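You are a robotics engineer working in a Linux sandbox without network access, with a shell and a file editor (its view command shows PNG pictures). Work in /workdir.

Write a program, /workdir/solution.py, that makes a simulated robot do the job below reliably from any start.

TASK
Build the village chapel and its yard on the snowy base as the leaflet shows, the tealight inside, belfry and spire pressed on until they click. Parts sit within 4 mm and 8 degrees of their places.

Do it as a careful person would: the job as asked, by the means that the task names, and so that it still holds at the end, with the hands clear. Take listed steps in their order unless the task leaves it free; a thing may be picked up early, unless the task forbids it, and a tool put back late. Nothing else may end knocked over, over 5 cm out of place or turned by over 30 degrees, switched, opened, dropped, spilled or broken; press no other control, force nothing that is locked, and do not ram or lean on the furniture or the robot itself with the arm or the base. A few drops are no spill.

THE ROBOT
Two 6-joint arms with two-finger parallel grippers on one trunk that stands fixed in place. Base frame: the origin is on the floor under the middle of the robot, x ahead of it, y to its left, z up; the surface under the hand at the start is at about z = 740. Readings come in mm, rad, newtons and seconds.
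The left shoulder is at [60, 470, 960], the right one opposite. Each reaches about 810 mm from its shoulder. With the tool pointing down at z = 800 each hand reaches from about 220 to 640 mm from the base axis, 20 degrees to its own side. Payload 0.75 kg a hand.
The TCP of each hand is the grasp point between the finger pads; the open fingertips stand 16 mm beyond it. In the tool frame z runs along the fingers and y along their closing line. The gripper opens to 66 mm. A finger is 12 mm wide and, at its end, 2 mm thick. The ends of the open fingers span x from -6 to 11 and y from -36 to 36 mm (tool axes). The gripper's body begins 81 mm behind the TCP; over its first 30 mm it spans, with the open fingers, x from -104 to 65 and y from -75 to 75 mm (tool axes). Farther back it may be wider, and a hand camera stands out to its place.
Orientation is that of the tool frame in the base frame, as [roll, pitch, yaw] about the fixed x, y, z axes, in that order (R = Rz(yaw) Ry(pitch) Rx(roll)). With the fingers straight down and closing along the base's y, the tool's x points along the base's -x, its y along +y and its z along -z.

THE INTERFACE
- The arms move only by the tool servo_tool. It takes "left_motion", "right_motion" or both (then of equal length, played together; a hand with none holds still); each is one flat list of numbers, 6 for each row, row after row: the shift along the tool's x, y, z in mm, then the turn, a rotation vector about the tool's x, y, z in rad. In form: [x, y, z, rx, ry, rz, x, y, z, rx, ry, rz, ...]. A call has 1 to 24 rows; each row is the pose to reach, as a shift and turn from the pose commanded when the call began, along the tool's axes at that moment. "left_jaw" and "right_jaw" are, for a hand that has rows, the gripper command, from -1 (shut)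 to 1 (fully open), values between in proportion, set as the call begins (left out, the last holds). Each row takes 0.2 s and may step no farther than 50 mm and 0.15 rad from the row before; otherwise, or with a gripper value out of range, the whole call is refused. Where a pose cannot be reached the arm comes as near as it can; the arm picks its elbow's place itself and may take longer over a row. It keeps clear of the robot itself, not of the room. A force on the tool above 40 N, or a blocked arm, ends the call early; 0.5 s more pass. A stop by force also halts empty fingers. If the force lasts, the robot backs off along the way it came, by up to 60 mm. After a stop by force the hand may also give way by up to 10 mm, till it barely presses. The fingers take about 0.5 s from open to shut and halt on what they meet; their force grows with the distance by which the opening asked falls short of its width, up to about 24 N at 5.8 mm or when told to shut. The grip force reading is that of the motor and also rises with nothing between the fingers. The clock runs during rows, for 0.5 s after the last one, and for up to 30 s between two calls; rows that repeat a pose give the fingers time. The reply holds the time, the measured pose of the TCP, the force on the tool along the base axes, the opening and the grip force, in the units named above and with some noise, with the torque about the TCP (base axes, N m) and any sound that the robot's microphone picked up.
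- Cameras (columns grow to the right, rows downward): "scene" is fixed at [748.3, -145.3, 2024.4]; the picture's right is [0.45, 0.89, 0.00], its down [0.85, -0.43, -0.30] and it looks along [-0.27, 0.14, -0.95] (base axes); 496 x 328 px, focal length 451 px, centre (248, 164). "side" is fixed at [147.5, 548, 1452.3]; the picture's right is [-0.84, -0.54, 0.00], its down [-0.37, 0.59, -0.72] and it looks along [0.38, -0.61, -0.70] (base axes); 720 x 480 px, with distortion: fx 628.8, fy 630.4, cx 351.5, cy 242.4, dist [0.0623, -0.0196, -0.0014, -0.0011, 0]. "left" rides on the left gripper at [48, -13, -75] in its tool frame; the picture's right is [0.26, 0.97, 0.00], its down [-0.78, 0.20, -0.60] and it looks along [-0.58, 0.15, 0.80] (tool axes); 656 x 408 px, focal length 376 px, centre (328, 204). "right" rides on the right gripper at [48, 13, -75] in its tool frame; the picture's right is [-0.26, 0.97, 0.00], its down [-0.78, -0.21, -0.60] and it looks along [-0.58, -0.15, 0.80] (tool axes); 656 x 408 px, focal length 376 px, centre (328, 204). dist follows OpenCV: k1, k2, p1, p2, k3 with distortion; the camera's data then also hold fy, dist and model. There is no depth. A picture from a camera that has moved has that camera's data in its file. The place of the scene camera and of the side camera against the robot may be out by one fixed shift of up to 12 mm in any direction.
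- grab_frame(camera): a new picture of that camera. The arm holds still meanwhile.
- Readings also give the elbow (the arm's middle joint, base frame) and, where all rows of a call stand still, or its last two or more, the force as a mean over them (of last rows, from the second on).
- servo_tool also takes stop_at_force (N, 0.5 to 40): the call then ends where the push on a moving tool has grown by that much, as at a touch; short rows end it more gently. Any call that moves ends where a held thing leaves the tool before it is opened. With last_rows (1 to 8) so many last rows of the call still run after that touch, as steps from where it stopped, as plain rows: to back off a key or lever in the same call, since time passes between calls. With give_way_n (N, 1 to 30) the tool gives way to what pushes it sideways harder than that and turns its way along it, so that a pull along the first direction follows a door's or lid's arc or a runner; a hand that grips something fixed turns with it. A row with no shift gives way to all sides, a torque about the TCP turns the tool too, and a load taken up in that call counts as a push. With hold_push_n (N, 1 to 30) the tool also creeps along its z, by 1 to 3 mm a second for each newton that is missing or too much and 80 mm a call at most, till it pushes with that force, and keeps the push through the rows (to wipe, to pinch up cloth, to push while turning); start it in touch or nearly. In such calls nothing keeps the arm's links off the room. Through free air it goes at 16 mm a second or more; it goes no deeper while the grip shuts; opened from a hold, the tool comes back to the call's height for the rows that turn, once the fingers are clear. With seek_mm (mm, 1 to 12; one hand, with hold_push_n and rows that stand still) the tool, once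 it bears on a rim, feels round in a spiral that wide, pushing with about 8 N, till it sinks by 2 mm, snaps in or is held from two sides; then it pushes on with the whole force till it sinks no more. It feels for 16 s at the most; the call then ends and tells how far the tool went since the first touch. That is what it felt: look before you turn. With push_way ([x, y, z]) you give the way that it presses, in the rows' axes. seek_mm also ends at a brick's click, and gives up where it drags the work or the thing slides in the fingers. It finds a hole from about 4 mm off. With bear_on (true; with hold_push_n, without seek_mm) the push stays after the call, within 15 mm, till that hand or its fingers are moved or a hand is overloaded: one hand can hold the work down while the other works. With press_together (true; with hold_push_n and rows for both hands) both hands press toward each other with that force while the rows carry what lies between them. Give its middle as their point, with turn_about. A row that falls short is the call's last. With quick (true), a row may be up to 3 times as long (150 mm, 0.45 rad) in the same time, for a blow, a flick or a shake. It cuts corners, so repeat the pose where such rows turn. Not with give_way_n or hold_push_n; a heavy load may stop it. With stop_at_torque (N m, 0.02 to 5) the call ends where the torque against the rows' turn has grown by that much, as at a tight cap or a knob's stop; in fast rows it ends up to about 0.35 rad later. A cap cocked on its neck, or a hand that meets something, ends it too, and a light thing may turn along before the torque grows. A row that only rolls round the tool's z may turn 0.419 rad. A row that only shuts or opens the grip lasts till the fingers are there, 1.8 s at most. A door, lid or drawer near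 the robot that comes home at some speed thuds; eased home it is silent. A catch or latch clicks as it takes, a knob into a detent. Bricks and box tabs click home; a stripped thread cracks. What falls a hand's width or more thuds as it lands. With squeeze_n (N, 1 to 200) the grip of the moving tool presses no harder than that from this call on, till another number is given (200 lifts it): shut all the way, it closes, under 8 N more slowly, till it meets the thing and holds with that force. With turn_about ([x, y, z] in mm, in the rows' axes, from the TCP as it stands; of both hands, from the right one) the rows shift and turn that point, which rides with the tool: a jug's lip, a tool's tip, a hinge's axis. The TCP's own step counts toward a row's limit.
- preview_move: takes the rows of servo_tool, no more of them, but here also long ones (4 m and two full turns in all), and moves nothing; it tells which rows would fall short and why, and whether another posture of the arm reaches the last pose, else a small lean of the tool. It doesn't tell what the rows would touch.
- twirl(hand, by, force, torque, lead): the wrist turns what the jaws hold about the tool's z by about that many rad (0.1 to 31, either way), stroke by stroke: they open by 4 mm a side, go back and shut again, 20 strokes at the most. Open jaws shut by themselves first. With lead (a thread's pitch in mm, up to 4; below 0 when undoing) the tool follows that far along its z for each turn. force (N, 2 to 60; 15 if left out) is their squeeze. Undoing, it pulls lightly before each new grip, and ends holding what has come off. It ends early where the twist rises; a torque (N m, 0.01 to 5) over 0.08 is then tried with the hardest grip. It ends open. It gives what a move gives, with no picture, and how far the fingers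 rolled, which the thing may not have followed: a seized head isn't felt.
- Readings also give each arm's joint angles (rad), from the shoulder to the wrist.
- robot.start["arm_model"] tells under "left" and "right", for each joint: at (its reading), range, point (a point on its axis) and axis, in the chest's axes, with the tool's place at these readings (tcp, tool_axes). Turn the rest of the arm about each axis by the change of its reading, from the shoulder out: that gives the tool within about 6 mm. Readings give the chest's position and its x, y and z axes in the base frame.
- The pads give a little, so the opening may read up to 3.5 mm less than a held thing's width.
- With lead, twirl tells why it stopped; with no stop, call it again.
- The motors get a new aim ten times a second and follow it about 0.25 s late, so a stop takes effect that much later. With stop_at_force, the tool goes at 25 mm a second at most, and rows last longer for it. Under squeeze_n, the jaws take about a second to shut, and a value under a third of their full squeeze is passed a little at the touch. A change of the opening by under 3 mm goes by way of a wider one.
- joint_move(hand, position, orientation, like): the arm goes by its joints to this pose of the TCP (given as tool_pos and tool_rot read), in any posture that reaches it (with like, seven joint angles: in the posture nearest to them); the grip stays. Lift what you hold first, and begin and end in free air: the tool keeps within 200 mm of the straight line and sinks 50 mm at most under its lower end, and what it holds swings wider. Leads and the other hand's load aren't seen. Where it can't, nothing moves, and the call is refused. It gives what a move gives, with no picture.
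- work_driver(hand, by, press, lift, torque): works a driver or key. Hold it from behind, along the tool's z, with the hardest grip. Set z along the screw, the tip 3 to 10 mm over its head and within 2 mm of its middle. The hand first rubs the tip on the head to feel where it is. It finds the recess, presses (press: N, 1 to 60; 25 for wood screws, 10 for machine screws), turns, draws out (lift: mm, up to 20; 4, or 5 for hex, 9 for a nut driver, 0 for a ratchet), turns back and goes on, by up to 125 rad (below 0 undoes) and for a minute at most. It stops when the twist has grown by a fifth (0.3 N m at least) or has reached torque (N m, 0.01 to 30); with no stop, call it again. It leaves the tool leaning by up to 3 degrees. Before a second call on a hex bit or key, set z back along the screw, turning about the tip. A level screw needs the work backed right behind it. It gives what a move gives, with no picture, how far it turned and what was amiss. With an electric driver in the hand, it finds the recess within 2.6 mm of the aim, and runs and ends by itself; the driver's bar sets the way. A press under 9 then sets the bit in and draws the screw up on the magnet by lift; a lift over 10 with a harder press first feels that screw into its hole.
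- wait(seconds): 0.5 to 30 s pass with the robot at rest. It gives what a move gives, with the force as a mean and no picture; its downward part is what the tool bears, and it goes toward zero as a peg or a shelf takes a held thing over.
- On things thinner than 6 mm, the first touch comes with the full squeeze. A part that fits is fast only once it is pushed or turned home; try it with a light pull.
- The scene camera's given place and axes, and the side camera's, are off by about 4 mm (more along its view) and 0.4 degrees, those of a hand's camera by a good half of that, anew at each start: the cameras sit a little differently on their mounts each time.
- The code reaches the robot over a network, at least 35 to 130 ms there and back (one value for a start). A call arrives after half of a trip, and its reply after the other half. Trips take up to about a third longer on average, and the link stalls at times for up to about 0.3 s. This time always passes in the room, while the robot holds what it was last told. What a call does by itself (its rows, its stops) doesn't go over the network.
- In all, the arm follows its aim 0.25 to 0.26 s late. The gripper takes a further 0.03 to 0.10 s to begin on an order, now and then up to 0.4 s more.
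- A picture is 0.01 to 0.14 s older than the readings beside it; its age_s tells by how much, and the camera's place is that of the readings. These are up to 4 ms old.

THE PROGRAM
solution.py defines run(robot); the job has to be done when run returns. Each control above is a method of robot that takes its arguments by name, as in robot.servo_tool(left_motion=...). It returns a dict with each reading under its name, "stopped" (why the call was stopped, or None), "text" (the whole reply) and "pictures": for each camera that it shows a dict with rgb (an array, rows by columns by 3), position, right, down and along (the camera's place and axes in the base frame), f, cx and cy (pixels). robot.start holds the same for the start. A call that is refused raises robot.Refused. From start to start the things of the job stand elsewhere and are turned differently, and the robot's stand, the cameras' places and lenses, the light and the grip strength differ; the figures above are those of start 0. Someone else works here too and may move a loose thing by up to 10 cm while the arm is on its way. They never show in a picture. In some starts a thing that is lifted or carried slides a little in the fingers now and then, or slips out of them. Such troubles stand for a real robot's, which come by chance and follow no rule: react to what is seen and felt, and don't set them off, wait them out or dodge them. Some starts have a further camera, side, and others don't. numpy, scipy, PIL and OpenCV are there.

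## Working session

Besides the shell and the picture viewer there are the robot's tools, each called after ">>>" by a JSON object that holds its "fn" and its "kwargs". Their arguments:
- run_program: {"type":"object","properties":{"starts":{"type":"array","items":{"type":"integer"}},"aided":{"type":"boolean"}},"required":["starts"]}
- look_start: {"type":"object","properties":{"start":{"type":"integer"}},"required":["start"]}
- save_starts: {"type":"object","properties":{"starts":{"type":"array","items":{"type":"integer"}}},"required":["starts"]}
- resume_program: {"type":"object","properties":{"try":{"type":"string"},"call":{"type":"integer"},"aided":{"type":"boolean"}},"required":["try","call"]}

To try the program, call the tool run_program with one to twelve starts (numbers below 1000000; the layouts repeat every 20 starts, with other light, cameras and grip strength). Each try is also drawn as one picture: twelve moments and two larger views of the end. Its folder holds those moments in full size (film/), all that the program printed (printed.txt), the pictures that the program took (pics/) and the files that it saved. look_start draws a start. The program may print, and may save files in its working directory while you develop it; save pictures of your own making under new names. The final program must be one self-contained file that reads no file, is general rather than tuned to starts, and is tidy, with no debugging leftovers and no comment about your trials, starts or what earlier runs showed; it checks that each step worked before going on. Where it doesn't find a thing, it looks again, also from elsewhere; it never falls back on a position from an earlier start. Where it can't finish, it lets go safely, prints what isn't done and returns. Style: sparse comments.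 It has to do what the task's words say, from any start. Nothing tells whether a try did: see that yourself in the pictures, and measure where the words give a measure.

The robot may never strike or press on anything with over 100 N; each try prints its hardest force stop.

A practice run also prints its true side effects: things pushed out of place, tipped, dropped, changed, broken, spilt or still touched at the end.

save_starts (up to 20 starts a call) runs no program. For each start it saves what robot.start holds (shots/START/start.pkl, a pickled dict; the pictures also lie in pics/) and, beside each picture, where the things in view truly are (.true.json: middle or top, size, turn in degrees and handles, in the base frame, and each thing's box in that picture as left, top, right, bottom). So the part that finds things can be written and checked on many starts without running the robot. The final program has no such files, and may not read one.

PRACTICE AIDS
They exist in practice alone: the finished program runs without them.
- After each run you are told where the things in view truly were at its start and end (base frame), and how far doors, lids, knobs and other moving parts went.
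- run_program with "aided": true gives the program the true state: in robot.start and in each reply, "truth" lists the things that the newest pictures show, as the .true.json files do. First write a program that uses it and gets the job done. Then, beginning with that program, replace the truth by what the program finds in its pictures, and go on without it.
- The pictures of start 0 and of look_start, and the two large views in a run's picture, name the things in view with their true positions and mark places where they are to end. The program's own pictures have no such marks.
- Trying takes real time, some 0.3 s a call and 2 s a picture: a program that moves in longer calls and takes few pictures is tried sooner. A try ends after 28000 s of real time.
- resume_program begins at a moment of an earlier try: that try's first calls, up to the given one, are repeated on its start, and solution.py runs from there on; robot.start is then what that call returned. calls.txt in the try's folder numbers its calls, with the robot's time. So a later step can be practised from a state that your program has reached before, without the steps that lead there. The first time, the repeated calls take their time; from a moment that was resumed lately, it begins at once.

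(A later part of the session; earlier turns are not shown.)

>>> {"fn": "run_program", "kwargs": {"starts": [40,41,42,43,46,47,49,51,53,55,57,59]}}

```text
start 40: the program ran to its end; ended at 1140 s after 708 calls; force stops 0; side effects: none; picture: runs/036_start40/film.png
truly, at the start (base frame, mm): snowy base middle [546.0, -9.0, 750.0], turned -91.0 degrees; battery tealight middle [302.0, -249.0, 761.0], turned -97.0 degrees; door gable middle [563.0, 200.0, 804.0], turned -90.0 degrees; window gable middle [602.0, 200.0, 804.0], turned -90.0 degrees; chapel wall middle [485.0, 199.0, 778.0], turned -90.0 degrees; chapel wall middle [524.0, 199.0, 778.0], turned -90.0 degrees; snowy roof middle [549.0, -228.0, 784.0], turned -96.0 degrees; picket fence middle [329.0, 198.0, 766.0], turned -90.0 degrees; picket fence middle [368.0, 198.0, 766.0], turned -90.0 degrees; picket fence middle [407.0, 198.0, 766.0], turned -90.0 degrees; picket fence middle [446.0, 199.0, 766.0], turned -90.0 degrees; snowman middle [330.0, 57.0, 776.0], turned -77.0 degrees; brush tree middle [343.0, -1.0, 781.0], turned -77.0 degrees; brush tree middle [357.0, -60.0, 781.0], turned -77.0 degrees; street lantern middle [370.0, -118.0, 790.0], turned -77.0 degrees; tall brush tree middle [384.0, -177.0, 796.0], turned -77.0 degrees
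truly, at the end (base frame, mm): snowy base middle [507.0, -3.0, 750.0], turned -92.0 degrees; battery tealight middle [533.0, 17.0, 770.0], turned -174.0 degrees; door gable middle [496.0, 18.0, 807.0], turned -92.0 degrees; window gable middle [570.0, 15.0, 807.0], turned -92.0 degrees; chapel wall middle [532.0, -21.0, 792.0], turned -2.0 degrees; chapel wall middle [534.0, 53.0, 792.0], turned -2.0 degrees; snowy roof middle [533.0, 17.0, 850.0], turned -92.0 degrees; picket fence middle [461.0, -114.0, 769.0], turned 178.0 degrees; picket fence middle [424.0, -40.0, 769.0], turned 88.0 degrees; picket fence middle [427.0, 72.0, 769.0], turned -92.0 degrees; picket fence middle [469.0, 112.0, 769.0], turned -2.0 degrees; snowman middle [465.0, -51.0, 779.0], turned -92.0 degrees; brush tree middle [576.0, 101.0, 784.0], turned -167.0 degrees; brush tree middle [519.0, -99.0, 784.0], turned 118.0 degrees; street lantern middle [464.0, 71.0, 793.0], turned -32.0 degrees; tall brush tree middle [572.0, -85.0, 799.0], turned 58.0 degrees
The chapel and its yard are built.

start 41: the program ran to its end; ended at 1067 s after 717 calls; force stops 0; side effects: none; picture: runs/036_start41/film.png
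truly, at the start (base frame, mm): snowy base middle [502.0, -30.0, 750.0], turned -84.0 degrees; battery tealight middle [329.0, -262.0, 761.0], turned -78.0 degrees; door gable middle [531.0, 197.0, 804.0], turned -86.0 degrees; window gable middle [570.0, 200.0, 804.0], turned -86.0 degrees; chapel wall middle [453.0, 193.0, 778.0], turned -86.0 degrees; chapel wall middle [492.0, 195.0, 778.0], turned -86.0 degrees; snowy roof middle [592.0, -250.0, 784.0], turned -90.0 degrees; picket fence middle [297.0, 183.0, 766.0], turned -86.0 degrees; picket fence middle [336.0, 185.0, 766.0], turned -86.0 degrees; picket fence middle [375.0, 188.0, 766.0], turned -86.0 degrees; picket fence middle [414.0, 190.0, 766.0], turned -86.0 degrees; snowman middle [330.0, 68.0, 776.0], turned -90.0 degrees; brush tree middle [331.0, 8.0, 781.0], turned -90.0 degrees; brush tree middle [331.0, -52.0, 781.0], turned -90.0 degrees; street lantern middle [331.0, -112.0, 790.0], turned -90.0 degrees; tall brush tree middle [331.0, -172.0, 796.0], turned -90.0 degrees
truly, at the end (base frame, mm): snowy base middle [491.0, -9.0, 750.0], turned -84.0 degrees; battery tealight middle [513.0, 15.0, 770.0], turned -160.0 degrees; door gable middle [477.0, 10.0, 807.0], turned -84.0 degrees; window gable middle [551.0, 18.0, 807.0], turned -84.0 degrees; chapel wall middle [518.0, -23.0, 792.0], turned 6.0 degrees; chapel wall middle [510.0, 51.0, 792.0], turned 6.0 degrees; snowy roof middle [515.0, 14.0, 850.0], turned -83.0 degrees; picket fence middle [461.0, -125.0, 769.0], turned -174.0 degrees; picket fence middle [413.0, -57.0, 769.0], turned -84.0 degrees; picket fence middle [402.0, 54.0, 769.0], turned -84.0 degrees; picket fence middle [437.0, 99.0, 769.0], turned 6.0 degrees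; snowman middle [456.0, -63.0, 779.0], turned -84.0 degrees; brush tree middle [544.0, 103.0, 784.0], turned 68.0 degrees; brush tree middle [517.0, -102.0, 784.0], turned 141.0 degrees; street lantern middle [438.0, 58.0, 793.0], turned -8.0 degrees; tall brush tree middle [567.0, -81.0, 799.0], turned -174.0 degrees
The chapel and its yard are built.

start 42: the program ran to its end; ended at 1123 s after 713 calls; force stops 0; side effects: none; picture: runs/036_start42/film.png
truly, at the start (base frame, mm): snowy base middle [489.0, -20.0, 750.0], turned -101.0 degrees; battery tealight middle [331.0, -274.0, 761.0], turned -85.0 degrees; door gable middle [548.0, 204.0, 804.0], turned -90.0 degrees; window gable middle [587.0, 204.0, 804.0], turned -90.0 degrees; chapel wall middle [470.0, 204.0, 778.0], turned -90.0 degrees; chapel wall middle [509.0, 204.0, 778.0], turned -90.0 degrees; snowy roof middle [573.0, -248.0, 784.0], turned -90.0 degrees; picket fence middle [314.0, 203.0, 766.0], turned -90.0 degrees; picket fence middle [353.0, 203.0, 766.0], turned -90.0 degrees; picket fence middle [392.0, 203.0, 766.0], turned -90.0 degrees; picket fence middle [431.0, 204.0, 766.0], turned -90.0 degrees; snowman middle [326.0, 87.0, 776.0], turned -96.0 degrees; brush tree middle [320.0, 27.0, 781.0], turned -96.0 degrees; brush tree middle [314.0, -33.0, 781.0], turned -96.0 degrees; street lantern middle [308.0, -93.0, 790.0], turned -96.0 degrees; tall brush tree middle [301.0, -152.0, 796.0], turned -96.0 degrees
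truly, at the end (base frame, mm): snowy base middle [467.0, -3.0, 750.0], turned -102.0 degrees; battery tealight middle [496.0, 11.0, 770.0], turned 98.0 degrees; door gable middle [460.0, 18.0, 807.0], turned -102.0 degrees; window gable middle [533.0, 4.0, 807.0], turned -102.0 degrees; chapel wall middle [489.0, -25.0, 792.0], turned 168.0 degrees; chapel wall middle [504.0, 47.0, 792.0], turned -12.0 degrees; snowy roof middle [498.0, 11.0, 850.0], turned -101.0 degrees; picket fence middle [403.0, -106.0, 769.0], turned 168.0 degrees; picket fence middle [379.0, -26.0, 769.0], turned 78.0 degrees; picket fence middle [401.0, 84.0, 769.0], turned -102.0 degrees; picket fence middle [449.0, 117.0, 769.0], turned -12.0 degrees; snowman middle [418.0, -44.0, 779.0], turned -102.0 degrees; brush tree middle [553.0, 87.0, 784.0], turned -102.0 degrees; brush tree middle [463.0, -100.0, 784.0], turned 108.0 degrees; street lantern middle [437.0, 76.0, 793.0], turned -26.0 degrees; tall brush tree middle [517.0, -95.0, 799.0], turned -133.0 degrees
The chapel and its yard are built.

start 43: the program ran to its end; ended at 1067 s after 688 calls; force stops 0; side effects: none; picture: runs/036_start43/film.png
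truly, at the start (base frame, mm): snowy base middle [541.0, -17.0, 750.0], turned -93.0 degrees; battery tealight middle [307.0, -264.0, 761.0], turned -118.0 degrees; door gable middle [550.0, 202.0, 804.0], turned -92.0 degrees; window gable middle [589.0, 200.0, 804.0], turned -92.0 degrees; chapel wall middle [472.0, 204.0, 778.0], turned -92.0 degrees; chapel wall middle [511.0, 203.0, 778.0], turned -92.0 degrees; snowy roof middle [600.0, -245.0, 784.0], turned -86.0 degrees; picket fence middle [316.0, 209.0, 766.0], turned -92.0 degrees; picket fence middle [355.0, 208.0, 766.0], turned -92.0 degrees; picket fence middle [394.0, 206.0, 766.0], turned -92.0 degrees; picket fence middle [433.0, 205.0, 766.0], turned -92.0 degrees; snowman middle [382.0, 91.0, 776.0], turned -109.0 degrees; brush tree middle [363.0, 34.0, 781.0], turned -109.0 degrees; brush tree middle [343.0, -22.0, 781.0], turned -109.0 degrees; street lantern middle [323.0, -79.0, 790.0], turned -109.0 degrees; tall brush tree middle [303.0, -136.0, 796.0], turned -109.0 degrees
truly, at the end (base frame, mm): snowy base middle [509.0, 8.0, 750.0], turned -93.0 degrees; battery tealight middle [537.0, 28.0, 770.0], turned 163.0 degrees; door gable middle [499.0, 29.0, 807.0], turned -93.0 degrees; window gable middle [573.0, 25.0, 807.0], turned -93.0 degrees; chapel wall middle [534.0, -10.0, 792.0], turned -3.0 degrees; chapel wall middle [538.0, 64.0, 792.0], turned -3.0 degrees; snowy roof middle [538.0, 27.0, 850.0], turned -93.0 degrees; picket fence middle [462.0, -102.0, 769.0], turned 177.0 degrees; picket fence middle [425.0, -27.0, 769.0], turned 87.0 degrees; picket fence middle [432.0, 84.0, 769.0], turned 87.0 degrees; picket fence middle [474.0, 123.0, 769.0], turned 177.0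 degrees; snowman middle [467.0, -39.0, 779.0], turned -93.0 degrees; brush tree middle [580.0, 111.0, 784.0], turned 117.0 degrees; brush tree middle [520.0, -88.0, 784.0], turned -123.0 degrees; street lantern middle [467.0, 82.0, 793.0], turned -18.0 degrees; tall brush tree middle [573.0, -75.0, 799.0], turned -168.0 degrees
The chapel and its yard are built.

start 46: the program ran to its end; ended at 1367 s after 976 calls; force stops 0; side effects: none; picture: runs/036_start46/film.png
truly, at the start (base frame, mm): snowy base middle [542.0, -28.0, 750.0], turned -85.0 degrees; battery tealight middle [370.0, -262.0, 761.0], turned -122.0 degrees; door gable middle [551.0, 196.0, 804.0], turned -95.0 degrees; window gable middle [589.0, 192.0, 804.0], turned -95.0 degrees; chapel wall middle [473.0, 203.0, 778.0], turned -95.0 degrees; chapel wall middle [512.0, 199.0, 778.0], turned -95.0 degrees; snowy roof middle [583.0, -245.0, 784.0], turned -88.0 degrees; picket fence middle [317.0, 217.0, 766.0], turned -95.0 degrees; picket fence middle [356.0, 214.0, 766.0], turned -95.0 degrees; picket fence middle [395.0, 210.0, 766.0], turned -95.0 degrees; picket fence middle [434.0, 206.0, 766.0], turned -95.0 degrees; snowman middle [330.0, 76.0, 776.0], turned -97.0 degrees; brush tree middle [323.0, 17.0, 781.0], turned -97.0 degrees; brush tree middle [315.0, -43.0, 781.0], turned -97.0 degrees; street lantern middle [308.0, -103.0, 790.0], turned -97.0 degrees; tall brush tree middle [300.0, -162.0, 796.0], turned -97.0 degrees
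truly, at the end (base frame, mm): snowy base middle [505.0, -10.0, 750.0], turned -84.0 degrees; battery tealight middle [529.0, 14.0, 770.0], turned -95.0 degrees; door gable middle [492.0, 8.0, 807.0], turned -84.0 degrees; window gable middle [566.0, 17.0, 807.0], turned -84.0 degrees; chapel wall middle [533.0, -24.0, 792.0], turned 6.0 degrees; chapel wall middle [525.0, 49.0, 792.0], turned 7.0 degrees; snowy roof middle [531.0, 13.0, 850.0], turned -83.0 degrees; picket fence middle [475.0, -126.0, 769.0], turned -174.0 degrees; picket fence middle [353.0, 195.0, 773.0], turned -93.0 degrees; picket fence middle [392.0, 202.0, 766.0], turned -93.0 degrees; picket fence middle [431.0, 200.0, 766.0], turned -93.0 degrees; snowman middle [471.0, -64.0, 779.0], turned -84.0 degrees; brush tree middle [559.0, 102.0, 784.0], turned 21.0 degrees; brush tree middle [531.0, -104.0, 784.0], turned 21.0 degrees; street lantern middle [452.0, 57.0, 793.0], turned -9.0 degrees; tall brush tree middle [582.0, -82.0, 799.0], turned 169.0 degrees
Stopped, because the fence doesn't go in. Not in place: fence 2, fence 3, fence 4.

start 47: the program ran to its end; ended at 1062 s after 691 calls; force stops 0; side effects: none; picture: runs/036_start47/film.png
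truly, at the start (base frame, mm): snowy base middle [532.0, -24.0, 750.0], turned -92.0 degrees; battery tealight middle [301.0, -204.0, 761.0], turned -63.0 degrees; door gable middle [544.0, 199.0, 804.0], turned -90.0 degrees; window gable middle [583.0, 199.0, 804.0], turned -90.0 degrees; chapel wall middle [466.0, 199.0, 778.0], turned -90.0 degrees; chapel wall middle [505.0, 199.0, 778.0], turned -90.0 degrees; snowy roof middle [581.0, -237.0, 784.0], turned -87.0 degrees; picket fence middle [310.0, 200.0, 766.0], turned -90.0 degrees; picket fence middle [349.0, 200.0, 766.0], turned -90.0 degrees; picket fence middle [388.0, 200.0, 766.0], turned -90.0 degrees; picket fence middle [427.0, 199.0, 766.0], turned -90.0 degrees; snowman middle [385.0, 27.0, 776.0], turned -91.0 degrees; brush tree middle [384.0, -33.0, 781.0], turned -91.0 degrees; brush tree middle [383.0, -93.0, 781.0], turned -91.0 degrees; street lantern middle [382.0, -153.0, 790.0], turned -91.0 degrees; tall brush tree middle [382.0, -213.0, 796.0], turned -91.0 degrees
truly, at the end (base frame, mm): snowy base middle [512.0, -14.0, 750.0], turned -91.0 degrees; battery tealight middle [537.0, 6.0, 770.0], turned 87.0 degrees; door gable middle [500.0, 6.0, 807.0], turned -91.0 degrees; window gable middle [574.0, 5.0, 807.0], turned -91.0 degrees; chapel wall middle [537.0, -32.0, 792.0], turned -1.0 degrees; chapel wall middle [538.0, 42.0, 792.0], turned -1.0 degrees; snowy roof middle [539.0, 5.0, 849.0], turned -91.0 degrees; picket fence middle [468.0, -126.0, 769.0], turned 179.0 degrees; picket fence middle [429.0, -53.0, 769.0], turned 89.0 degrees; picket fence middle [431.0, 59.0, 769.0], turned 89.0 degrees; picket fence middle [472.0, 99.0, 769.0], turned -1.0 degrees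; snowman middle [471.0, -63.0, 779.0], turned -91.0 degrees; brush tree middle [578.0, 91.0, 784.0], turned 179.0 degrees; brush tree middle [526.0, -111.0, 784.0], turned -106.0 degrees; street lantern middle [467.0, 58.0, 793.0], turned -17.0 degrees; tall brush tree middle [579.0, -95.0, 799.0], turned 164.0 degrees
The chapel and its yard are built.

start 49: the program ran to its end; ended at 1156 s after 728 calls; force stops 0; side effects: none; picture: runs/036_start49/film.png
truly, at the start (base frame, mm): snowy base middle [493.0, -25.0, 750.0], turned -81.0 degrees; battery tealight middle [330.0, -208.0, 761.0], turned -95.0 degrees; door gable middle [566.0, 219.0, 804.0], turned -89.0 degrees; window gable middle [605.0, 220.0, 804.0], turned -89.0 degrees; chapel wall middle [488.0, 218.0, 778.0], turned -89.0 degrees; chapel wall middle [527.0, 219.0, 778.0], turned -89.0 degrees; snowy roof middle [573.0, -248.0, 784.0], turned -90.0 degrees; picket fence middle [332.0, 214.0, 766.0], turned -89.0 degrees; picket fence middle [371.0, 215.0, 766.0], turned -89.0 degrees; picket fence middle [410.0, 216.0, 766.0], turned -89.0 degrees; picket fence middle [449.0, 217.0, 766.0], turned -89.0 degrees; snowman middle [287.0, 100.0, 776.0], turned -88.0 degrees; brush tree middle [290.0, 40.0, 781.0], turned -88.0 degrees; brush tree middle [292.0, -20.0, 781.0], turned -88.0 degrees; street lantern middle [294.0, -80.0, 790.0], turned -88.0 degrees; tall brush tree middle [296.0, -140.0, 796.0], turned -88.0 degrees
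truly, at the end (base frame, mm): snowy base middle [471.0, -15.0, 750.0], turned -80.0 degrees; battery tealight middle [492.0, 8.0, 770.0], turned 169.0 degrees; door gable middle [456.0, 3.0, 807.0], turned -80.0 degrees; window gable middle [529.0, 15.0, 807.0], turned -80.0 degrees; chapel wall middle [499.0, -28.0, 792.0], turned 10.0 degrees; chapel wall middle [486.0, 45.0, 792.0], turned 10.0 degrees; snowy roof middle [494.0, 9.0, 850.0], turned -80.0 degrees; picket fence middle [449.0, -134.0, 769.0], turned -170.0 degrees; picket fence middle [396.0, -69.0, 769.0], turned -80.0 degrees; picket fence middle [378.0, 41.0, 769.0], turned -80.0 degrees; picket fence middle [410.0, 88.0, 769.0], turned -170.0 degrees; snowman middle [441.0, -72.0, 779.0], turned -80.0 degrees; brush tree middle [517.0, 100.0, 784.0], turned 115.0 degrees; brush tree middle [504.0, -107.0, 784.0], turned 146.0 degrees; street lantern middle [413.0, 47.0, 793.0], turned -5.0 degrees; tall brush tree middle [552.0, -82.0, 799.0], turned 55.0 degrees
The chapel and its yard are built.

start 51: the program ran to its end; ended at 1007 s after 672 calls; force stops 0; side effects: none; picture: runs/036_start51/film.png
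truly, at the start (base frame, mm): snowy base middle [478.0, -6.0, 750.0], turned -91.0 degrees; battery tealight middle [348.0, -295.0, 761.0], turned -92.0 degrees; door gable middle [560.0, 202.0, 804.0], turned -94.0 degrees; window gable middle [599.0, 199.0, 804.0], turned -94.0 degrees; chapel wall middle [482.0, 207.0, 778.0], turned -94.0 degrees; chapel wall middle [521.0, 204.0, 778.0], turned -94.0 degrees; snowy roof middle [587.0, -238.0, 784.0], turned -95.0 degrees; picket fence middle [327.0, 218.0, 766.0], turned -94.0 degrees; picket fence middle [366.0, 216.0, 766.0], turned -94.0 degrees; picket fence middle [404.0, 213.0, 766.0], turned -94.0 degrees; picket fence middle [443.0, 210.0, 766.0], turned -94.0 degrees; snowman middle [295.0, 78.0, 776.0], turned -91.0 degrees; brush tree middle [294.0, 18.0, 781.0], turned -91.0 degrees; brush tree middle [293.0, -42.0, 781.0], turned -91.0 degrees; street lantern middle [292.0, -102.0, 790.0], turned -91.0 degrees; tall brush tree middle [291.0, -162.0, 796.0], turned -91.0 degrees
truly, at the end (base frame, mm): snowy base middle [479.0, -4.0, 750.0], turned -91.0 degrees; battery tealight middle [504.0, 15.0, 770.0], turned 118.0 degrees; door gable middle [468.0, 16.0, 807.0], turned -91.0 degrees; window gable middle [542.0, 15.0, 807.0], turned -91.0 degrees; chapel wall middle [504.0, -22.0, 792.0], turned -1.0 degrees; chapel wall middle [505.0, 52.0, 792.0], turned -1.0 degrees; snowy roof middle [507.0, 15.0, 850.0], turned -91.0 degrees; picket fence middle [436.0, -117.0, 769.0], turned 179.0 degrees; picket fence middle [396.0, -44.0, 769.0], turned -91.0 degrees; picket fence middle [398.0, 68.0, 769.0], turned -91.0 degrees; picket fence middle [439.0, 110.0, 769.0], turned -1.0 degrees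; snowman middle [438.0, -54.0, 779.0], turned -91.0 degrees; brush tree middle [546.0, 100.0, 784.0], turned -76.0 degrees; brush tree middle [494.0, -101.0, 784.0], turned 89.0 degrees; street lantern middle [434.0, 68.0, 793.0], turned -17.0 degrees; tall brush tree middle [545.0, -85.0, 799.0], turned -166.0 degrees
The chapel and its yard are built.

start 53: the program ran to its end; ended at 1187 s after 715 calls; force stops 0; side effects: none; picture: runs/036_start53/film.png
truly, at the start (base frame, mm): snowy base middle [500.0, -11.0, 750.0], turned -95.0 degrees; battery tealight middle [372.0, -286.0, 761.0], turned -88.0 degrees; door gable middle [596.0, 208.0, 804.0], turned -92.0 degrees; window gable middle [635.0, 206.0, 804.0], turned -92.0 degrees; chapel wall middle [518.0, 210.0, 778.0], turned -92.0 degrees; chapel wall middle [557.0, 209.0, 778.0], turned -92.0 degrees; snowy roof middle [547.0, -232.0, 784.0], turned -89.0 degrees; picket fence middle [362.0, 215.0, 766.0], turned -92.0 degrees; picket fence middle [401.0, 213.0, 766.0], turned -92.0 degrees; picket fence middle [440.0, 212.0, 766.0], turned -92.0 degrees; picket fence middle [479.0, 211.0, 766.0], turned -92.0 degrees; snowman middle [303.0, 54.0, 776.0], turned -94.0 degrees; brush tree middle [299.0, -6.0, 781.0], turned -94.0 degrees; brush tree middle [295.0, -66.0, 781.0], turned -94.0 degrees; street lantern middle [292.0, -126.0, 790.0], turned -94.0 degrees; tall brush tree middle [288.0, -185.0, 796.0], turned -94.0 degrees
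truly, at the end (base frame, mm): snowy base middle [474.0, -9.0, 750.0], turned -95.0 degrees; battery tealight middle [501.0, 10.0, 770.0], turned 103.0 degrees; door gable middle [464.0, 12.0, 807.0], turned -95.0 degrees; window gable middle [537.0, 6.0, 807.0], turned -95.0 degrees; chapel wall middle [498.0, -28.0, 792.0], turned -4.0 degrees; chapel wall middle [504.0, 46.0, 792.0], turned -5.0 degrees; snowy roof middle [501.0, 9.0, 849.0], turned -94.0 degrees; picket fence middle [422.0, -118.0, 769.0], turned 175.0 degrees; picket fence middle [389.0, -42.0, 769.0], turned -95.0 degrees; picket fence middle [398.0, 70.0, 769.0], turned -94.0 degrees; picket fence middle [441.0, 108.0, 769.0], turned -5.0 degrees; snowman middle [430.0, -55.0, 779.0], turned -95.0 degrees; brush tree middle [547.0, 92.0, 784.0], turned -79.0 degrees; brush tree middle [482.0, -105.0, 784.0], turned -110.0 degrees; street lantern middle [434.0, 67.0, 793.0], turned -21.0 degrees; tall brush tree middle [535.0, -94.0, 799.0], turned -110.0 degrees
The chapel and its yard are built.

start 55: the program ran to its end; ended at 1114 s after 721 calls; force stops 0; side effects: none; picture: runs/036_start55/film.png
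truly, at the start (base frame, mm): snowy base middle [479.0, -35.0, 750.0], turned -91.0 degrees; battery tealight middle [370.0, -277.0, 761.0], turned -95.0 degrees; door gable middle [520.0, 214.0, 804.0], turned -89.0 degrees; window gable middle [559.0, 214.0, 804.0], turned -89.0 degrees; chapel wall middle [442.0, 213.0, 778.0], turned -89.0 degrees; chapel wall middle [481.0, 213.0, 778.0], turned -89.0 degrees; snowy roof middle [573.0, -248.0, 784.0], turned -90.0 degrees; picket fence middle [286.0, 211.0, 766.0], turned -89.0 degrees; picket fence middle [325.0, 212.0, 766.0], turned -89.0 degrees; picket fence middle [364.0, 212.0, 766.0], turned -89.0 degrees; picket fence middle [403.0, 213.0, 766.0], turned -89.0 degrees; snowman middle [313.0, 114.0, 776.0], turned -86.0 degrees; brush tree middle [317.0, 54.0, 781.0], turned -86.0 degrees; brush tree middle [321.0, -6.0, 781.0], turned -86.0 degrees; street lantern middle [326.0, -66.0, 790.0], turned -86.0 degrees; tall brush tree middle [330.0, -125.0, 796.0], turned -86.0 degrees
truly, at the end (base frame, mm): snowy base middle [480.0, -35.0, 750.0], turned -91.0 degrees; door gable middle [469.0, -15.0, 807.0], turned -91.0 degrees; window gable middle [543.0, -16.0, 807.0], turned -91.0 degrees; chapel wall middle [506.0, -53.0, 792.0], turned -1.0 degrees; chapel wall middle [507.0, 21.0, 792.0], turned -1.0 degrees; snowy roof middle [507.0, -16.0, 849.0], turned -91.0 degrees; picket fence middle [437.0, -147.0, 769.0], turned 179.0 degrees; picket fence middle [397.0, -74.0, 769.0], turned 89.0 degrees; picket fence middle [399.0, 38.0, 769.0], turned 89.0 degrees; picket fence middle [440.0, 78.0, 769.0], turned 179.0 degrees; snowman middle [440.0, -84.0, 779.0], turned -91.0 degrees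; brush tree middle [547.0, 70.0, 784.0], turned 14.0 degrees; brush tree middle [495.0, -131.0, 784.0], turned -107.0 degrees; street lantern middle [436.0, 37.0, 793.0], turned -18.0 degrees; tall brush tree middle [547.0, -116.0, 799.0], turned -151.0 degrees; spire middle [507.0, -16.0, 940.0], turned -13.0 degrees
The chapel and its yard are built.

start 57: the program ran to its end; ended at 1152 s after 739 calls; force stops 0; side effects: none; picture: runs/036_start57/film.png
truly, at the start (base frame, mm): snowy base middle [520.0, -24.0, 750.0], turned -85.0 degrees; battery tealight middle [358.0, -238.0, 761.0], turned -110.0 degrees; door gable middle [539.0, 202.0, 804.0], turned -90.0 degrees; window gable middle [578.0, 202.0, 804.0], turned -90.0 degrees; chapel wall middle [461.0, 203.0, 778.0], turned -90.0 degrees; chapel wall middle [500.0, 203.0, 778.0], turned -90.0 degrees; snowy roof middle [570.0, -245.0, 784.0], turned -94.0 degrees; picket fence middle [305.0, 204.0, 766.0], turned -90.0 degrees; picket fence middle [344.0, 204.0, 766.0], turned -90.0 degrees; picket fence middle [383.0, 204.0, 766.0], turned -90.0 degrees; picket fence middle [422.0, 203.0, 766.0], turned -90.0 degrees; snowman middle [300.0, 90.0, 776.0], turned -80.0 degrees; brush tree middle [311.0, 31.0, 781.0], turned -80.0 degrees; brush tree middle [321.0, -28.0, 781.0], turned -80.0 degrees; street lantern middle [332.0, -87.0, 790.0], turned -80.0 degrees; tall brush tree middle [343.0, -146.0, 796.0], turned -80.0 degrees
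truly, at the end (base frame, mm): snowy base middle [509.0, -6.0, 750.0], turned -84.0 degrees; battery tealight middle [532.0, 17.0, 770.0], turned 137.0 degrees; door gable middle [495.0, 13.0, 807.0], turned -83.0 degrees; window gable middle [569.0, 21.0, 807.0], turned -83.0 degrees; chapel wall middle [536.0, -20.0, 792.0], turned 6.0 degrees; chapel wall middle [528.0, 53.0, 792.0], turned 6.0 degrees; snowy roof middle [532.0, 17.0, 850.0], turned -84.0 degrees; picket fence middle [479.0, -123.0, 769.0], turned -174.0 degrees; picket fence middle [431.0, -54.0, 769.0], turned -84.0 degrees; picket fence middle [419.0, 57.0, 769.0], turned -84.0 degrees; picket fence middle [455.0, 102.0, 769.0], turned 6.0 degrees; snowman middle [474.0, -60.0, 779.0], turned -84.0 degrees; brush tree middle [562.0, 106.0, 784.0], turned 6.0 degrees; brush tree middle [535.0, -100.0, 784.0], turned 22.0 degrees; street lantern middle [455.0, 60.0, 793.0], turned -9.0 degrees; tall brush tree middle [585.0, -79.0, 799.0], turned 171.0 degrees
The chapel and its yard are built.

start 59: the program ran to its end; ended at 1084 s after 676 calls; force stops 0; side effects: none; picture: runs/036_start59/film.png
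truly, at the start (base frame, mm): snowy base middle [524.0, -17.0, 750.0], turned -90.0 degrees; battery tealight middle [368.0, -201.0, 761.0], turned -100.0 degrees; door gable middle [545.0, 201.0, 804.0], turned -93.0 degrees; window gable middle [584.0, 199.0, 804.0], turned -93.0 degrees; chapel wall middle [467.0, 205.0, 778.0], turned -93.0 degrees; chapel wall middle [506.0, 203.0, 778.0], turned -93.0 degrees; snowy roof middle [565.0, -238.0, 784.0], turned -93.0 degrees; picket fence middle [311.0, 214.0, 766.0], turned -93.0 degrees; picket fence middle [350.0, 212.0, 766.0], turned -93.0 degrees; picket fence middle [389.0, 210.0, 766.0], turned -93.0 degrees; picket fence middle [428.0, 207.0, 766.0], turned -93.0 degrees; snowman middle [293.0, 92.0, 776.0], turned -87.0 degrees; brush tree middle [296.0, 32.0, 781.0], turned -87.0 degrees; brush tree middle [299.0, -28.0, 781.0], turned -87.0 degrees; street lantern middle [302.0, -88.0, 790.0], turned -87.0 degrees; tall brush tree middle [305.0, -148.0, 796.0], turned -87.0 degrees
truly, at the end (base frame, mm): snowy base middle [513.0, -11.0, 750.0], turned -89.0 degrees; battery tealight middle [538.0, 10.0, 770.0], turned 171.0 degrees; door gable middle [502.0, 8.0, 807.0], turned -89.0 degrees; window gable middle [576.0, 11.0, 807.0], turned -89.0 degrees; chapel wall middle [540.0, -28.0, 792.0], turned 2.0 degrees; chapel wall middle [538.0, 46.0, 792.0], turned 2.0 degrees; snowy roof middle [540.0, 9.0, 850.0], turned -88.0 degrees; picket fence middle [474.0, -125.0, 769.0], turned -179.0 degrees; picket fence middle [433.0, -54.0, 769.0], turned 91.0 degrees; picket fence middle [430.0, 58.0, 769.0], turned 91.0 degrees; picket fence middle [469.0, 100.0, 769.0], turned -179.0 degrees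; snowman middle [474.0, -62.0, 779.0], turned -89.0 degrees; brush tree middle [576.0, 96.0, 784.0], turned 91.0 degrees; brush tree middle [532.0, -107.0, 784.0], turned 121.0 degrees; street lantern middle [466.0, 59.0, 793.0], turned -14.0 degrees; tall brush tree middle [583.0, -89.0, 799.0], turned 166.0 degrees
The chapel and its yard are built.
```

```bash
cd /workdir && python dev/sum.py 036 | sed -E 's/<[0-9]+ pivot [^>]*> //g'
```

```text
036_start40 1145s <50 spot tealight 0.277205> <52 spot tealight 0.263681> <54 spot tealight 0.468394> teal:1 door:7+- wind:1 wall1:3+- wall2:3+. <270 spot roof 0.55941033 [> roof:0 <ROOF 4.26> belf:2 spir:1+. tree1:1 tree2:1 tall:1 lant:1 snow:1 fenc1:1 fenc2:1 fenc3:1 fenc4:1 <700 NOTE confirm fence 2 False [-0.17 -0.03 -0.13 -0.04 -0.06  0.06]>
036_start41 1110s teal:1 door:1 wind:1 wall1:3+. wall2:4+. roof:0 belf:2 spir:2+. tree1:1 tree2:3 tall:3 lant:1 snow:2 fenc1:1 fenc2:1+- fenc3:2 fenc4:3
036_start42 1104s teal:1 door:6 wind:1 wall1:9+- wall2:3 roof:0 belf:1 spir:1+. tree1:1 tree2:1 tall:3+- lant:1 snow:1 fenc1:1 fenc2:1 fenc3:1 fenc4:2
036_start43 1060s teal:3 door:1 wind:1 wall1:3+- wall2:5 roof:0 belf:3 spir:1 tree1:1 tree2:1 tall:1 lant:1 snow:1 fenc1:1 fenc2:1 fenc3:1 fenc4:2
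036_start46 1351s <53 spot tealight 0.415489> teal:1 door:1 wind:3 wall1:4+. wall2:3+. roof:0 belf:1 spir:6 <407 BACK the place of the tree is out of reach> tree1:2 tree1:1 tree2:2 tall:1 lant:1 snow:1 fenc1:1 <814 BACK the fence doesn't go in> <969 STUCK the fence doesn't go in>
036_start47 1069s teal:1 door:1+- wind:1 wall1:4+- wall2:3+. roof:0 belf:2 <ROOF 2.87> spir:1 tree1:3 tree2:1 tall:6 lant:1 snow:2 fenc1:1 fenc2:1 fenc3:1 fenc4:1
036_start49 1124s teal:1 door:1 wind:1 wall1:3+. wall2:3 roof:0 <ROOF 1.93> belf:1 spir:2+. tree1:1 tree2:1 tall:1 lant:1 snow:1 fenc1:1 fenc1:3 fenc2:1 fenc3:1-+ fenc4:1
036_start51 1024s teal:1 door:1 wind:4 wall1:3+- wall2:3+. roof:0 <ROOF 2.6> belf:1 <ROOF 2.76> <ROOF 1.67> spir:1+. tree1:1 tree2:1 tall:2+- lant:1 snow:1 fenc1:1 fenc2:8 fenc3:1 fenc4:1
036_start53 1164s teal:1 door:1 wind:2 wall1:4+. wall2:4+. roof:0 belf:1 spir:1+. tree1:1 tree2:1 tall:3 lant:2 snow:1 fenc1:2 fenc1:1+- fenc2:1 fenc3:1 fenc4:1 <708 NOTE confirm fence 3 False [ 0.41  0.01 -0.29 -0.07  0.06  0.1 ]>
036_start55 1120s teal:1 door:2 <108 BACK the place of the window gable is out of reach> wind:12 wind:1 wall1:3+- wall2:3+. roof:0 belf:1 <358 spot spire 0.47714856 > spir:1+. tree1:1 tree2:1 tall:1 lant:1 snow:1 fenc1:1 fenc2:1 fenc3:2 fenc4:1
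036_start57 1118s teal:1 door:3 wind:2 wall1:3 wall2:5+. roof:0 <ROOF 2.58> belf:1 <ROOF 2.29> spir:1+- tree1:1 tree2:2 tall:1 lant:1 snow:1 fenc1:1 fenc2:1 fenc2:1 fenc3:1 fenc4:1
036_start59 1080s teal:1 door:1+- wind:1 wall1:3+- wall2:6+. roof:0 <ROOF 2.54> belf:1 <ROOF 1.8> spir:1 tree1:1 tree2:1 tall:1 lant:1 snow:1 fenc1:1 fenc2:1 fenc3:1 fenc4:1
```

```bash
cd /workdir && awk -F'[][ ]' '$2>=612 && $2<=680' runs/036_start46/log.txt | grep -v "  move" | cut -c1-165 | head -70
```

```text
[616 926s]   view 616_0 right fence 1:32/37 base:17/17 |u| 0.8 moved [ 0.07  0.31 -0.17  0.2   0.74 -0.06]
[619 931s]   view 619_0 left fence 1:95/115 base:174/175 |u| 1.7 moved [ 2.27  0.05  0.52 -0.16 -0.8  -0.19]
[622 934s]   view 621_0 left fence 1:91/111 base:171/173 |u| 1.1 moved [-0.22  0.11  0.31  0.03  0.15 -0.06]
[622 934s]   view 622_0 right fence 1:32/36 base:28/33 |u| 0.6 moved [-0.04  0.03 -0.07  0.02 -0.04  0.01]
[623 935s] peck 0 [ 0.41  0.68 12.27  0.15 -0.06  0.03] [0. 0.]
[625 937s]   view 625_0 left fence 1:78/91 base:140/141 |u| 1.1 moved [-0.15  0.1   0.22 -0.01  0.17  0.  ]
[625 937s]   view 625_1 left fence 1:21/94 base:148/149 |u| 1.3 moved [ 0.53  0.07 -0.07  0.02 -0.67  0.01]
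[625 937s]   view 625_2 left fence 1:75/91 base:142/143 |u| 2.0 moved [ 1.48  0.09 -0.37  0.01 -3.13 -0.01]
[625 938s]   view 625_3 left fence 1:69/86 base:141/142 |u| 1.9 moved [-1.54  0.1   0.84 -0.05  2.84  0.02]
[625 938s]   view 625_4 left fence 1:20/86 base:143/144 |u| 1.1 moved [-0.46  0.06  0.07  0.02  0.5   0.01]
[625 938s] merits [0.88 0.23 0.81 0.75 0.29] 
[625 938s]   view 625_5 left fence 1:81/92 base:140/141 |u| 1.1 moved [-0.15  0.11  0.26 -0.    0.18 -0.02]
[626 940s] seat [-0.02 -0.3  -0.91  0.02  0.08  0.04] [-2.  -2.8  2.9] 
[629 943s]   view 628_0 left fence 1:63/82 base:140/151 |u| 1.1 moved [ 0.04  0.09  0.55 -0.05  0.72 -0.03]
[629 943s]   view 628_1 left fence 1:16/86 base:140/153 |u| 0.8 moved [-0.19  0.02 -0.04 -0.   -0.18 -0.  ]
[629 943s]   view 628_2 left fence 1:57/90 base:141/152 |u| 1.3 moved [ 1.2   0.04 -0.31 -0.01 -2.22  0.01]
[629 944s]   view 628_3 left fence 1:44/76 base:139/150 |u| 1.1 moved [-0.3   0.08  0.51 -0.02  1.3  -0.01]
[629 944s]   view 628_4 left fence 1:22/66 base:139/151 |u| 0.6 moved [-0.03  0.03  0.11  0.    0.38 -0.  ]
[629 944s] merits [0.75 0.3  0.58 0.56 0.36] 
[629 944s]   view 628_5 left fence 1:65/83 base:140/151 |u| 1.1 moved [ 0.13  0.14  0.84 -0.05  0.54 -0.19]
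[629 944s]   view 629_0 right fence 1:3/12 base:30/33 |u| 0.5 moved [-0.01 -0.05 -0.09 -0.06 -0.02  0.05]
[629 944s]   view 629_1 right base:28/33 |u| 0.5 moved [-0.21  0.   -0.01  0.    0.   -0.02]
[629 944s] seated [-0.3  -0.2  -0.34 -0.12  0.64 -0.15]
[632 948s]   view 632_0 left fence 1:100/118 base:154/154 |u| 0.3 moved [ 0.07 -0.28 -0.22  0.02  0.12  0.07]
[633 949s]   view 633_0 right fence 1:16/19 base:25/29 |u| 0.3 moved [ 0.04 -0.04 -0.1   0.   -0.04 -0.23]
[633 949s] PLACED fence 1 [True, True] [ 0.02 -0.23 -0.25  0.03  0.1  -0.14]
[634 950s] saved fence_1
[634 957s] PLAN fence 2 left 2.25 base [-72. -82. -10.] [12.  -0.  29.5] 4 30
[637 964s]   view 637_0 left fence 2:21/42 rack:42/110 |u| 2.3 moved [ 4.41 -3.54  0.12 -0.   -0.05  0.37]
[637 964s]   view 637_1 left fence 2:25/42 |u| 1.9 moved [ 0.14 -4.17 -0.13  0.02  0.    0.1 ]
[637 971s] PLAN fence 2 left 2.25 base [-72. -82. -10.] [12.  -0.  29.5] 4 30
[639 975s]   view 639_0 left fence 2:15/42 rack:5/27 |u| 0.7 moved [ 0.07 -0.36  0.   -0.1  -0.    0.38]
[639 975s]   view 639_1 left fence 2:14/42 |u| 0.5 moved [-0.49 -0.24  0.02 -0.05 -0.    0.16]
[641 980s] PLAN fence 2 left 2.25 base [-72. -82. -10.] [12.  -0.  29.5] 4 30
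[643 983s]   view 643_0 left fence 2:60/97 rack:22/108 |u| 2.1 moved [-0.38 -0.61 -0.34 -0.21 -0.03  1.36]
[643 983s]   view 643_1 left fence 2:58/97 |u| 0.6 moved [-0.4  -0.86  0.05 -0.06 -0.02  0.32]
[643 989s] PLAN fence 2 left 2.25 base [-72. -82. -10.] [12.  -0.  29.5] 4 30
[645 992s]   view 645_0 left fence 2:18/42 rack:8/30 |u| 0.8 moved [-0.    0.4  -0.03 -0.   -0.    0.5 ]
[645 993s]   view 645_1 left fence 2:16/42 |u| 0.6 moved [-0.02  0.38  0.01 -0.02 -0.    0.33]
[647 1000s] PLAN fence 2 left 2.25 base [-72. -82. -10.] [12.  -0.  29.5] 4 30
[649 1006s]   view 649_0 left fence 2:45/84 rack:20/102 |u| 1.8 moved [ 0.18  0.48 -0.3  -0.14 -0.03  1.37]
[649 1006s]   view 649_1 left fence 2:41/84 |u| 0.6 moved [ 0.11  0.4  -0.03 -0.02 -0.02  0.59]
[649 1013s] PLAN fence 2 left 2.25 base [-72. -82. -10.] [12.  -0.  29.5] 4 30
[651 1015s]   view 651_0 left fence 2:20/42 rack:8/27 |u| 1.0 moved [-0.2  -0.09 -0.04  0.03  0.    0.68]
[651 1015s]   view 651_1 left fence 2:20/42 |u| 0.8 moved [-0.2  -0.13  0.03 -0.04 -0.    0.54]
[655 1018s]   view 655_0 left fence 2:19/25 |u| 0.8 moved [-0.29  0.04  0.08 -0.03 -0.02  0.17]
[661 1026s]   view 661_0 left fence 2:23/35 base:16/16 |u| 0.4 moved [-0.06  0.19  0.04  0.16  0.04 -0.05]
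[664 1034s]   view 664_0 right fence 2:31/56 base:175/193 |u| 1.1 moved [0.13 0.23 0.91 0.09 0.15 0.05]
[667 1036s]   view 666_0 right fence 2:37/56 base:165/176 |u| 0.6 moved [-0.14  0.08  0.14  0.03  0.04 -0.03]
[667 1036s]   view 667_0 left fence 2:24/37 base:15/18 |u| 0.4 moved [ 0.05 -0.06 -0.01  0.02 -0.07  0.13]
[668 1037s] peck 0 [ 0.66  0.46 11.7   0.21 -0.28 -0.11] [0. 0.]
[670 1039s] peck 1 [-2.21  0.19 12.21 -0.22  0.    0.29] [-0.48  0.06]
[674 1043s]   view 673_0 right fence 2:29/54 base:138/155 |u| 0.8 moved [0.1  0.25 0.12 0.01 0.24 0.02]
[674 1044s]   view 673_1 right fence 2:16/40 base:140/158 |u| 0.7 moved [-0.34  0.02  0.07 -0.02  0.41  0.01]
[674 1044s]   view 673_2 right fence 2:20/44 base:140/157 |u| 1.0 moved [-0.71  0.11  0.05 -0.03  1.27 -0.  ]
[674 1044s]   view 673_3 right fence 2:18/50 base:145/165 |u| 1.0 moved [ 0.27  0.33  0.08  0.02 -0.01  0.05]
[674 1045s]   view 673_4 right fence 2:13/51 base:148/173 |u| 0.7 moved [ 0.25  0.08 -0.1  -0.   -0.52 -0.  ]
[674 1045s] merits [0.72 0.47 0.62 0.54 0.41] 
[674 1045s]   view 673_5 right fence 2:29/55 base:138/155 |u| 0.8 moved [0.   0.29 0.08 0.06 0.4  0.01]
[674 1045s]   view 674_0 left fence 2:26/38 base:14/18 |u| 0.7 moved [-0.05 -0.08  0.03 -0.03 -0.07  0.12]
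[674 1045s] peck 2 [ 0.23  1.42 10.71  0.15 -0.03 -0.09] [-0.09  0.11]
[676 1048s] peck 3 [ 0.44 -0.01 12.04 -0.1   0.12 -0.09] [0.42 0.5 ]
[678 1050s] peck 4 [-2.13  1.51 14.89 -0.29  0.25 -0.03] [0.41 0.71]
```

```bash
cd /workdir && python -c "
import cv2,numpy as np
R='runs/036_start46/v/'
ims=[cv2.imread(R+n+'.jpg') for n in ('0637_0','0643_0','0664_0','0667_0')]
cv2.imwrite('view/m.png',np.vstack([np.hstack(ims[:2]),np.hstack(ims[2:])]))"; grep -E "view .* rack" runs/036_start46/log.txt | awk -F'[][ ]' '$2>=560 && $2<=637' | cut -c1-150; awk -F'[][ ]' '$2>=606 && $2<=616' runs/036_start46/log.txt | cut -c1-190
```

```text
[601 906s]   view 601_0 right fence 1:43/45 rack:72/80 |u| 1.9 moved [-2.13  2.4   0.77 -0.05  0.05  0.02]
[603 910s]   view 603_0 right fence 1:20/22 rack:20/21 |u| 2.5 moved [-1.17 -1.92  0.7   0.02  0.08  0.1 ]
[637 964s]   view 637_0 left fence 2:21/42 rack:42/110 |u| 2.3 moved [ 4.41 -3.54  0.12 -0.   -0.05  0.37]
[606 912s]   move right True at [316.7 204.2 789.5] miss [-0.46 -1.37 -4.01] dq [-1.  5.  1.  2.  4. -1.] F [-3.2 -7.   2.5] gap 16.4
[607 913s]   move right True at [316.1 204.2 780.9] miss [-0.99 -1.39 -3.66] dq [-0.  4.  1. -2.  6.  3.] F [-3.3 -6.1  3.5] gap 16.4
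[608 914s]   view 608_0 right fence 1:20/25 |u| 0.5 moved [ 0.07 -0.14  0.01  0.04  0.    0.08]
[609 915s]   move right True at [316.3 204.5 781.8] miss [-0.77 -0.98 -2.77] dq [-0.  3. -1. -5.  6.  5.] F [-1.2 -2.4 -1.1] gap 16.4
[610 915s]   move right True at [316.4 204.9 782.4] miss [-0.68 -0.64 -2.16] dq [-0.  3. -2. -5.  6.  4.] F [-0.2 -1.7 -0.6] gap 16.4
[612 918s]   move right True at [315.1 201.2 785.5] miss [ -1.43  -3.74 -10.98] dq [ -0.  12.   1. -19.  10.  17.] F [ 6.4  8.7 -3.6] gap 2.7
[613 919s]   move right True at [313.4 195.7 790.4] miss [ -1.65  -5.48 -17.15] dq [  0.  18.   8. -16.   3.   6.] F [ 4.9  8.7 -5.9] gap 2.7
[615 925s]   move right True at [ 458.5 -120.9  827.3] miss [1.64 3.43 6.09] dq [ 0. -9. -8.  9. -4.  4.] F [-3.3 -3.6  1.7] gap 2.7
[616 926s]   view 616_0 right fence 1:32/37 base:17/17 |u| 0.8 moved [ 0.07  0.31 -0.17  0.2   0.74 -0.06]
```

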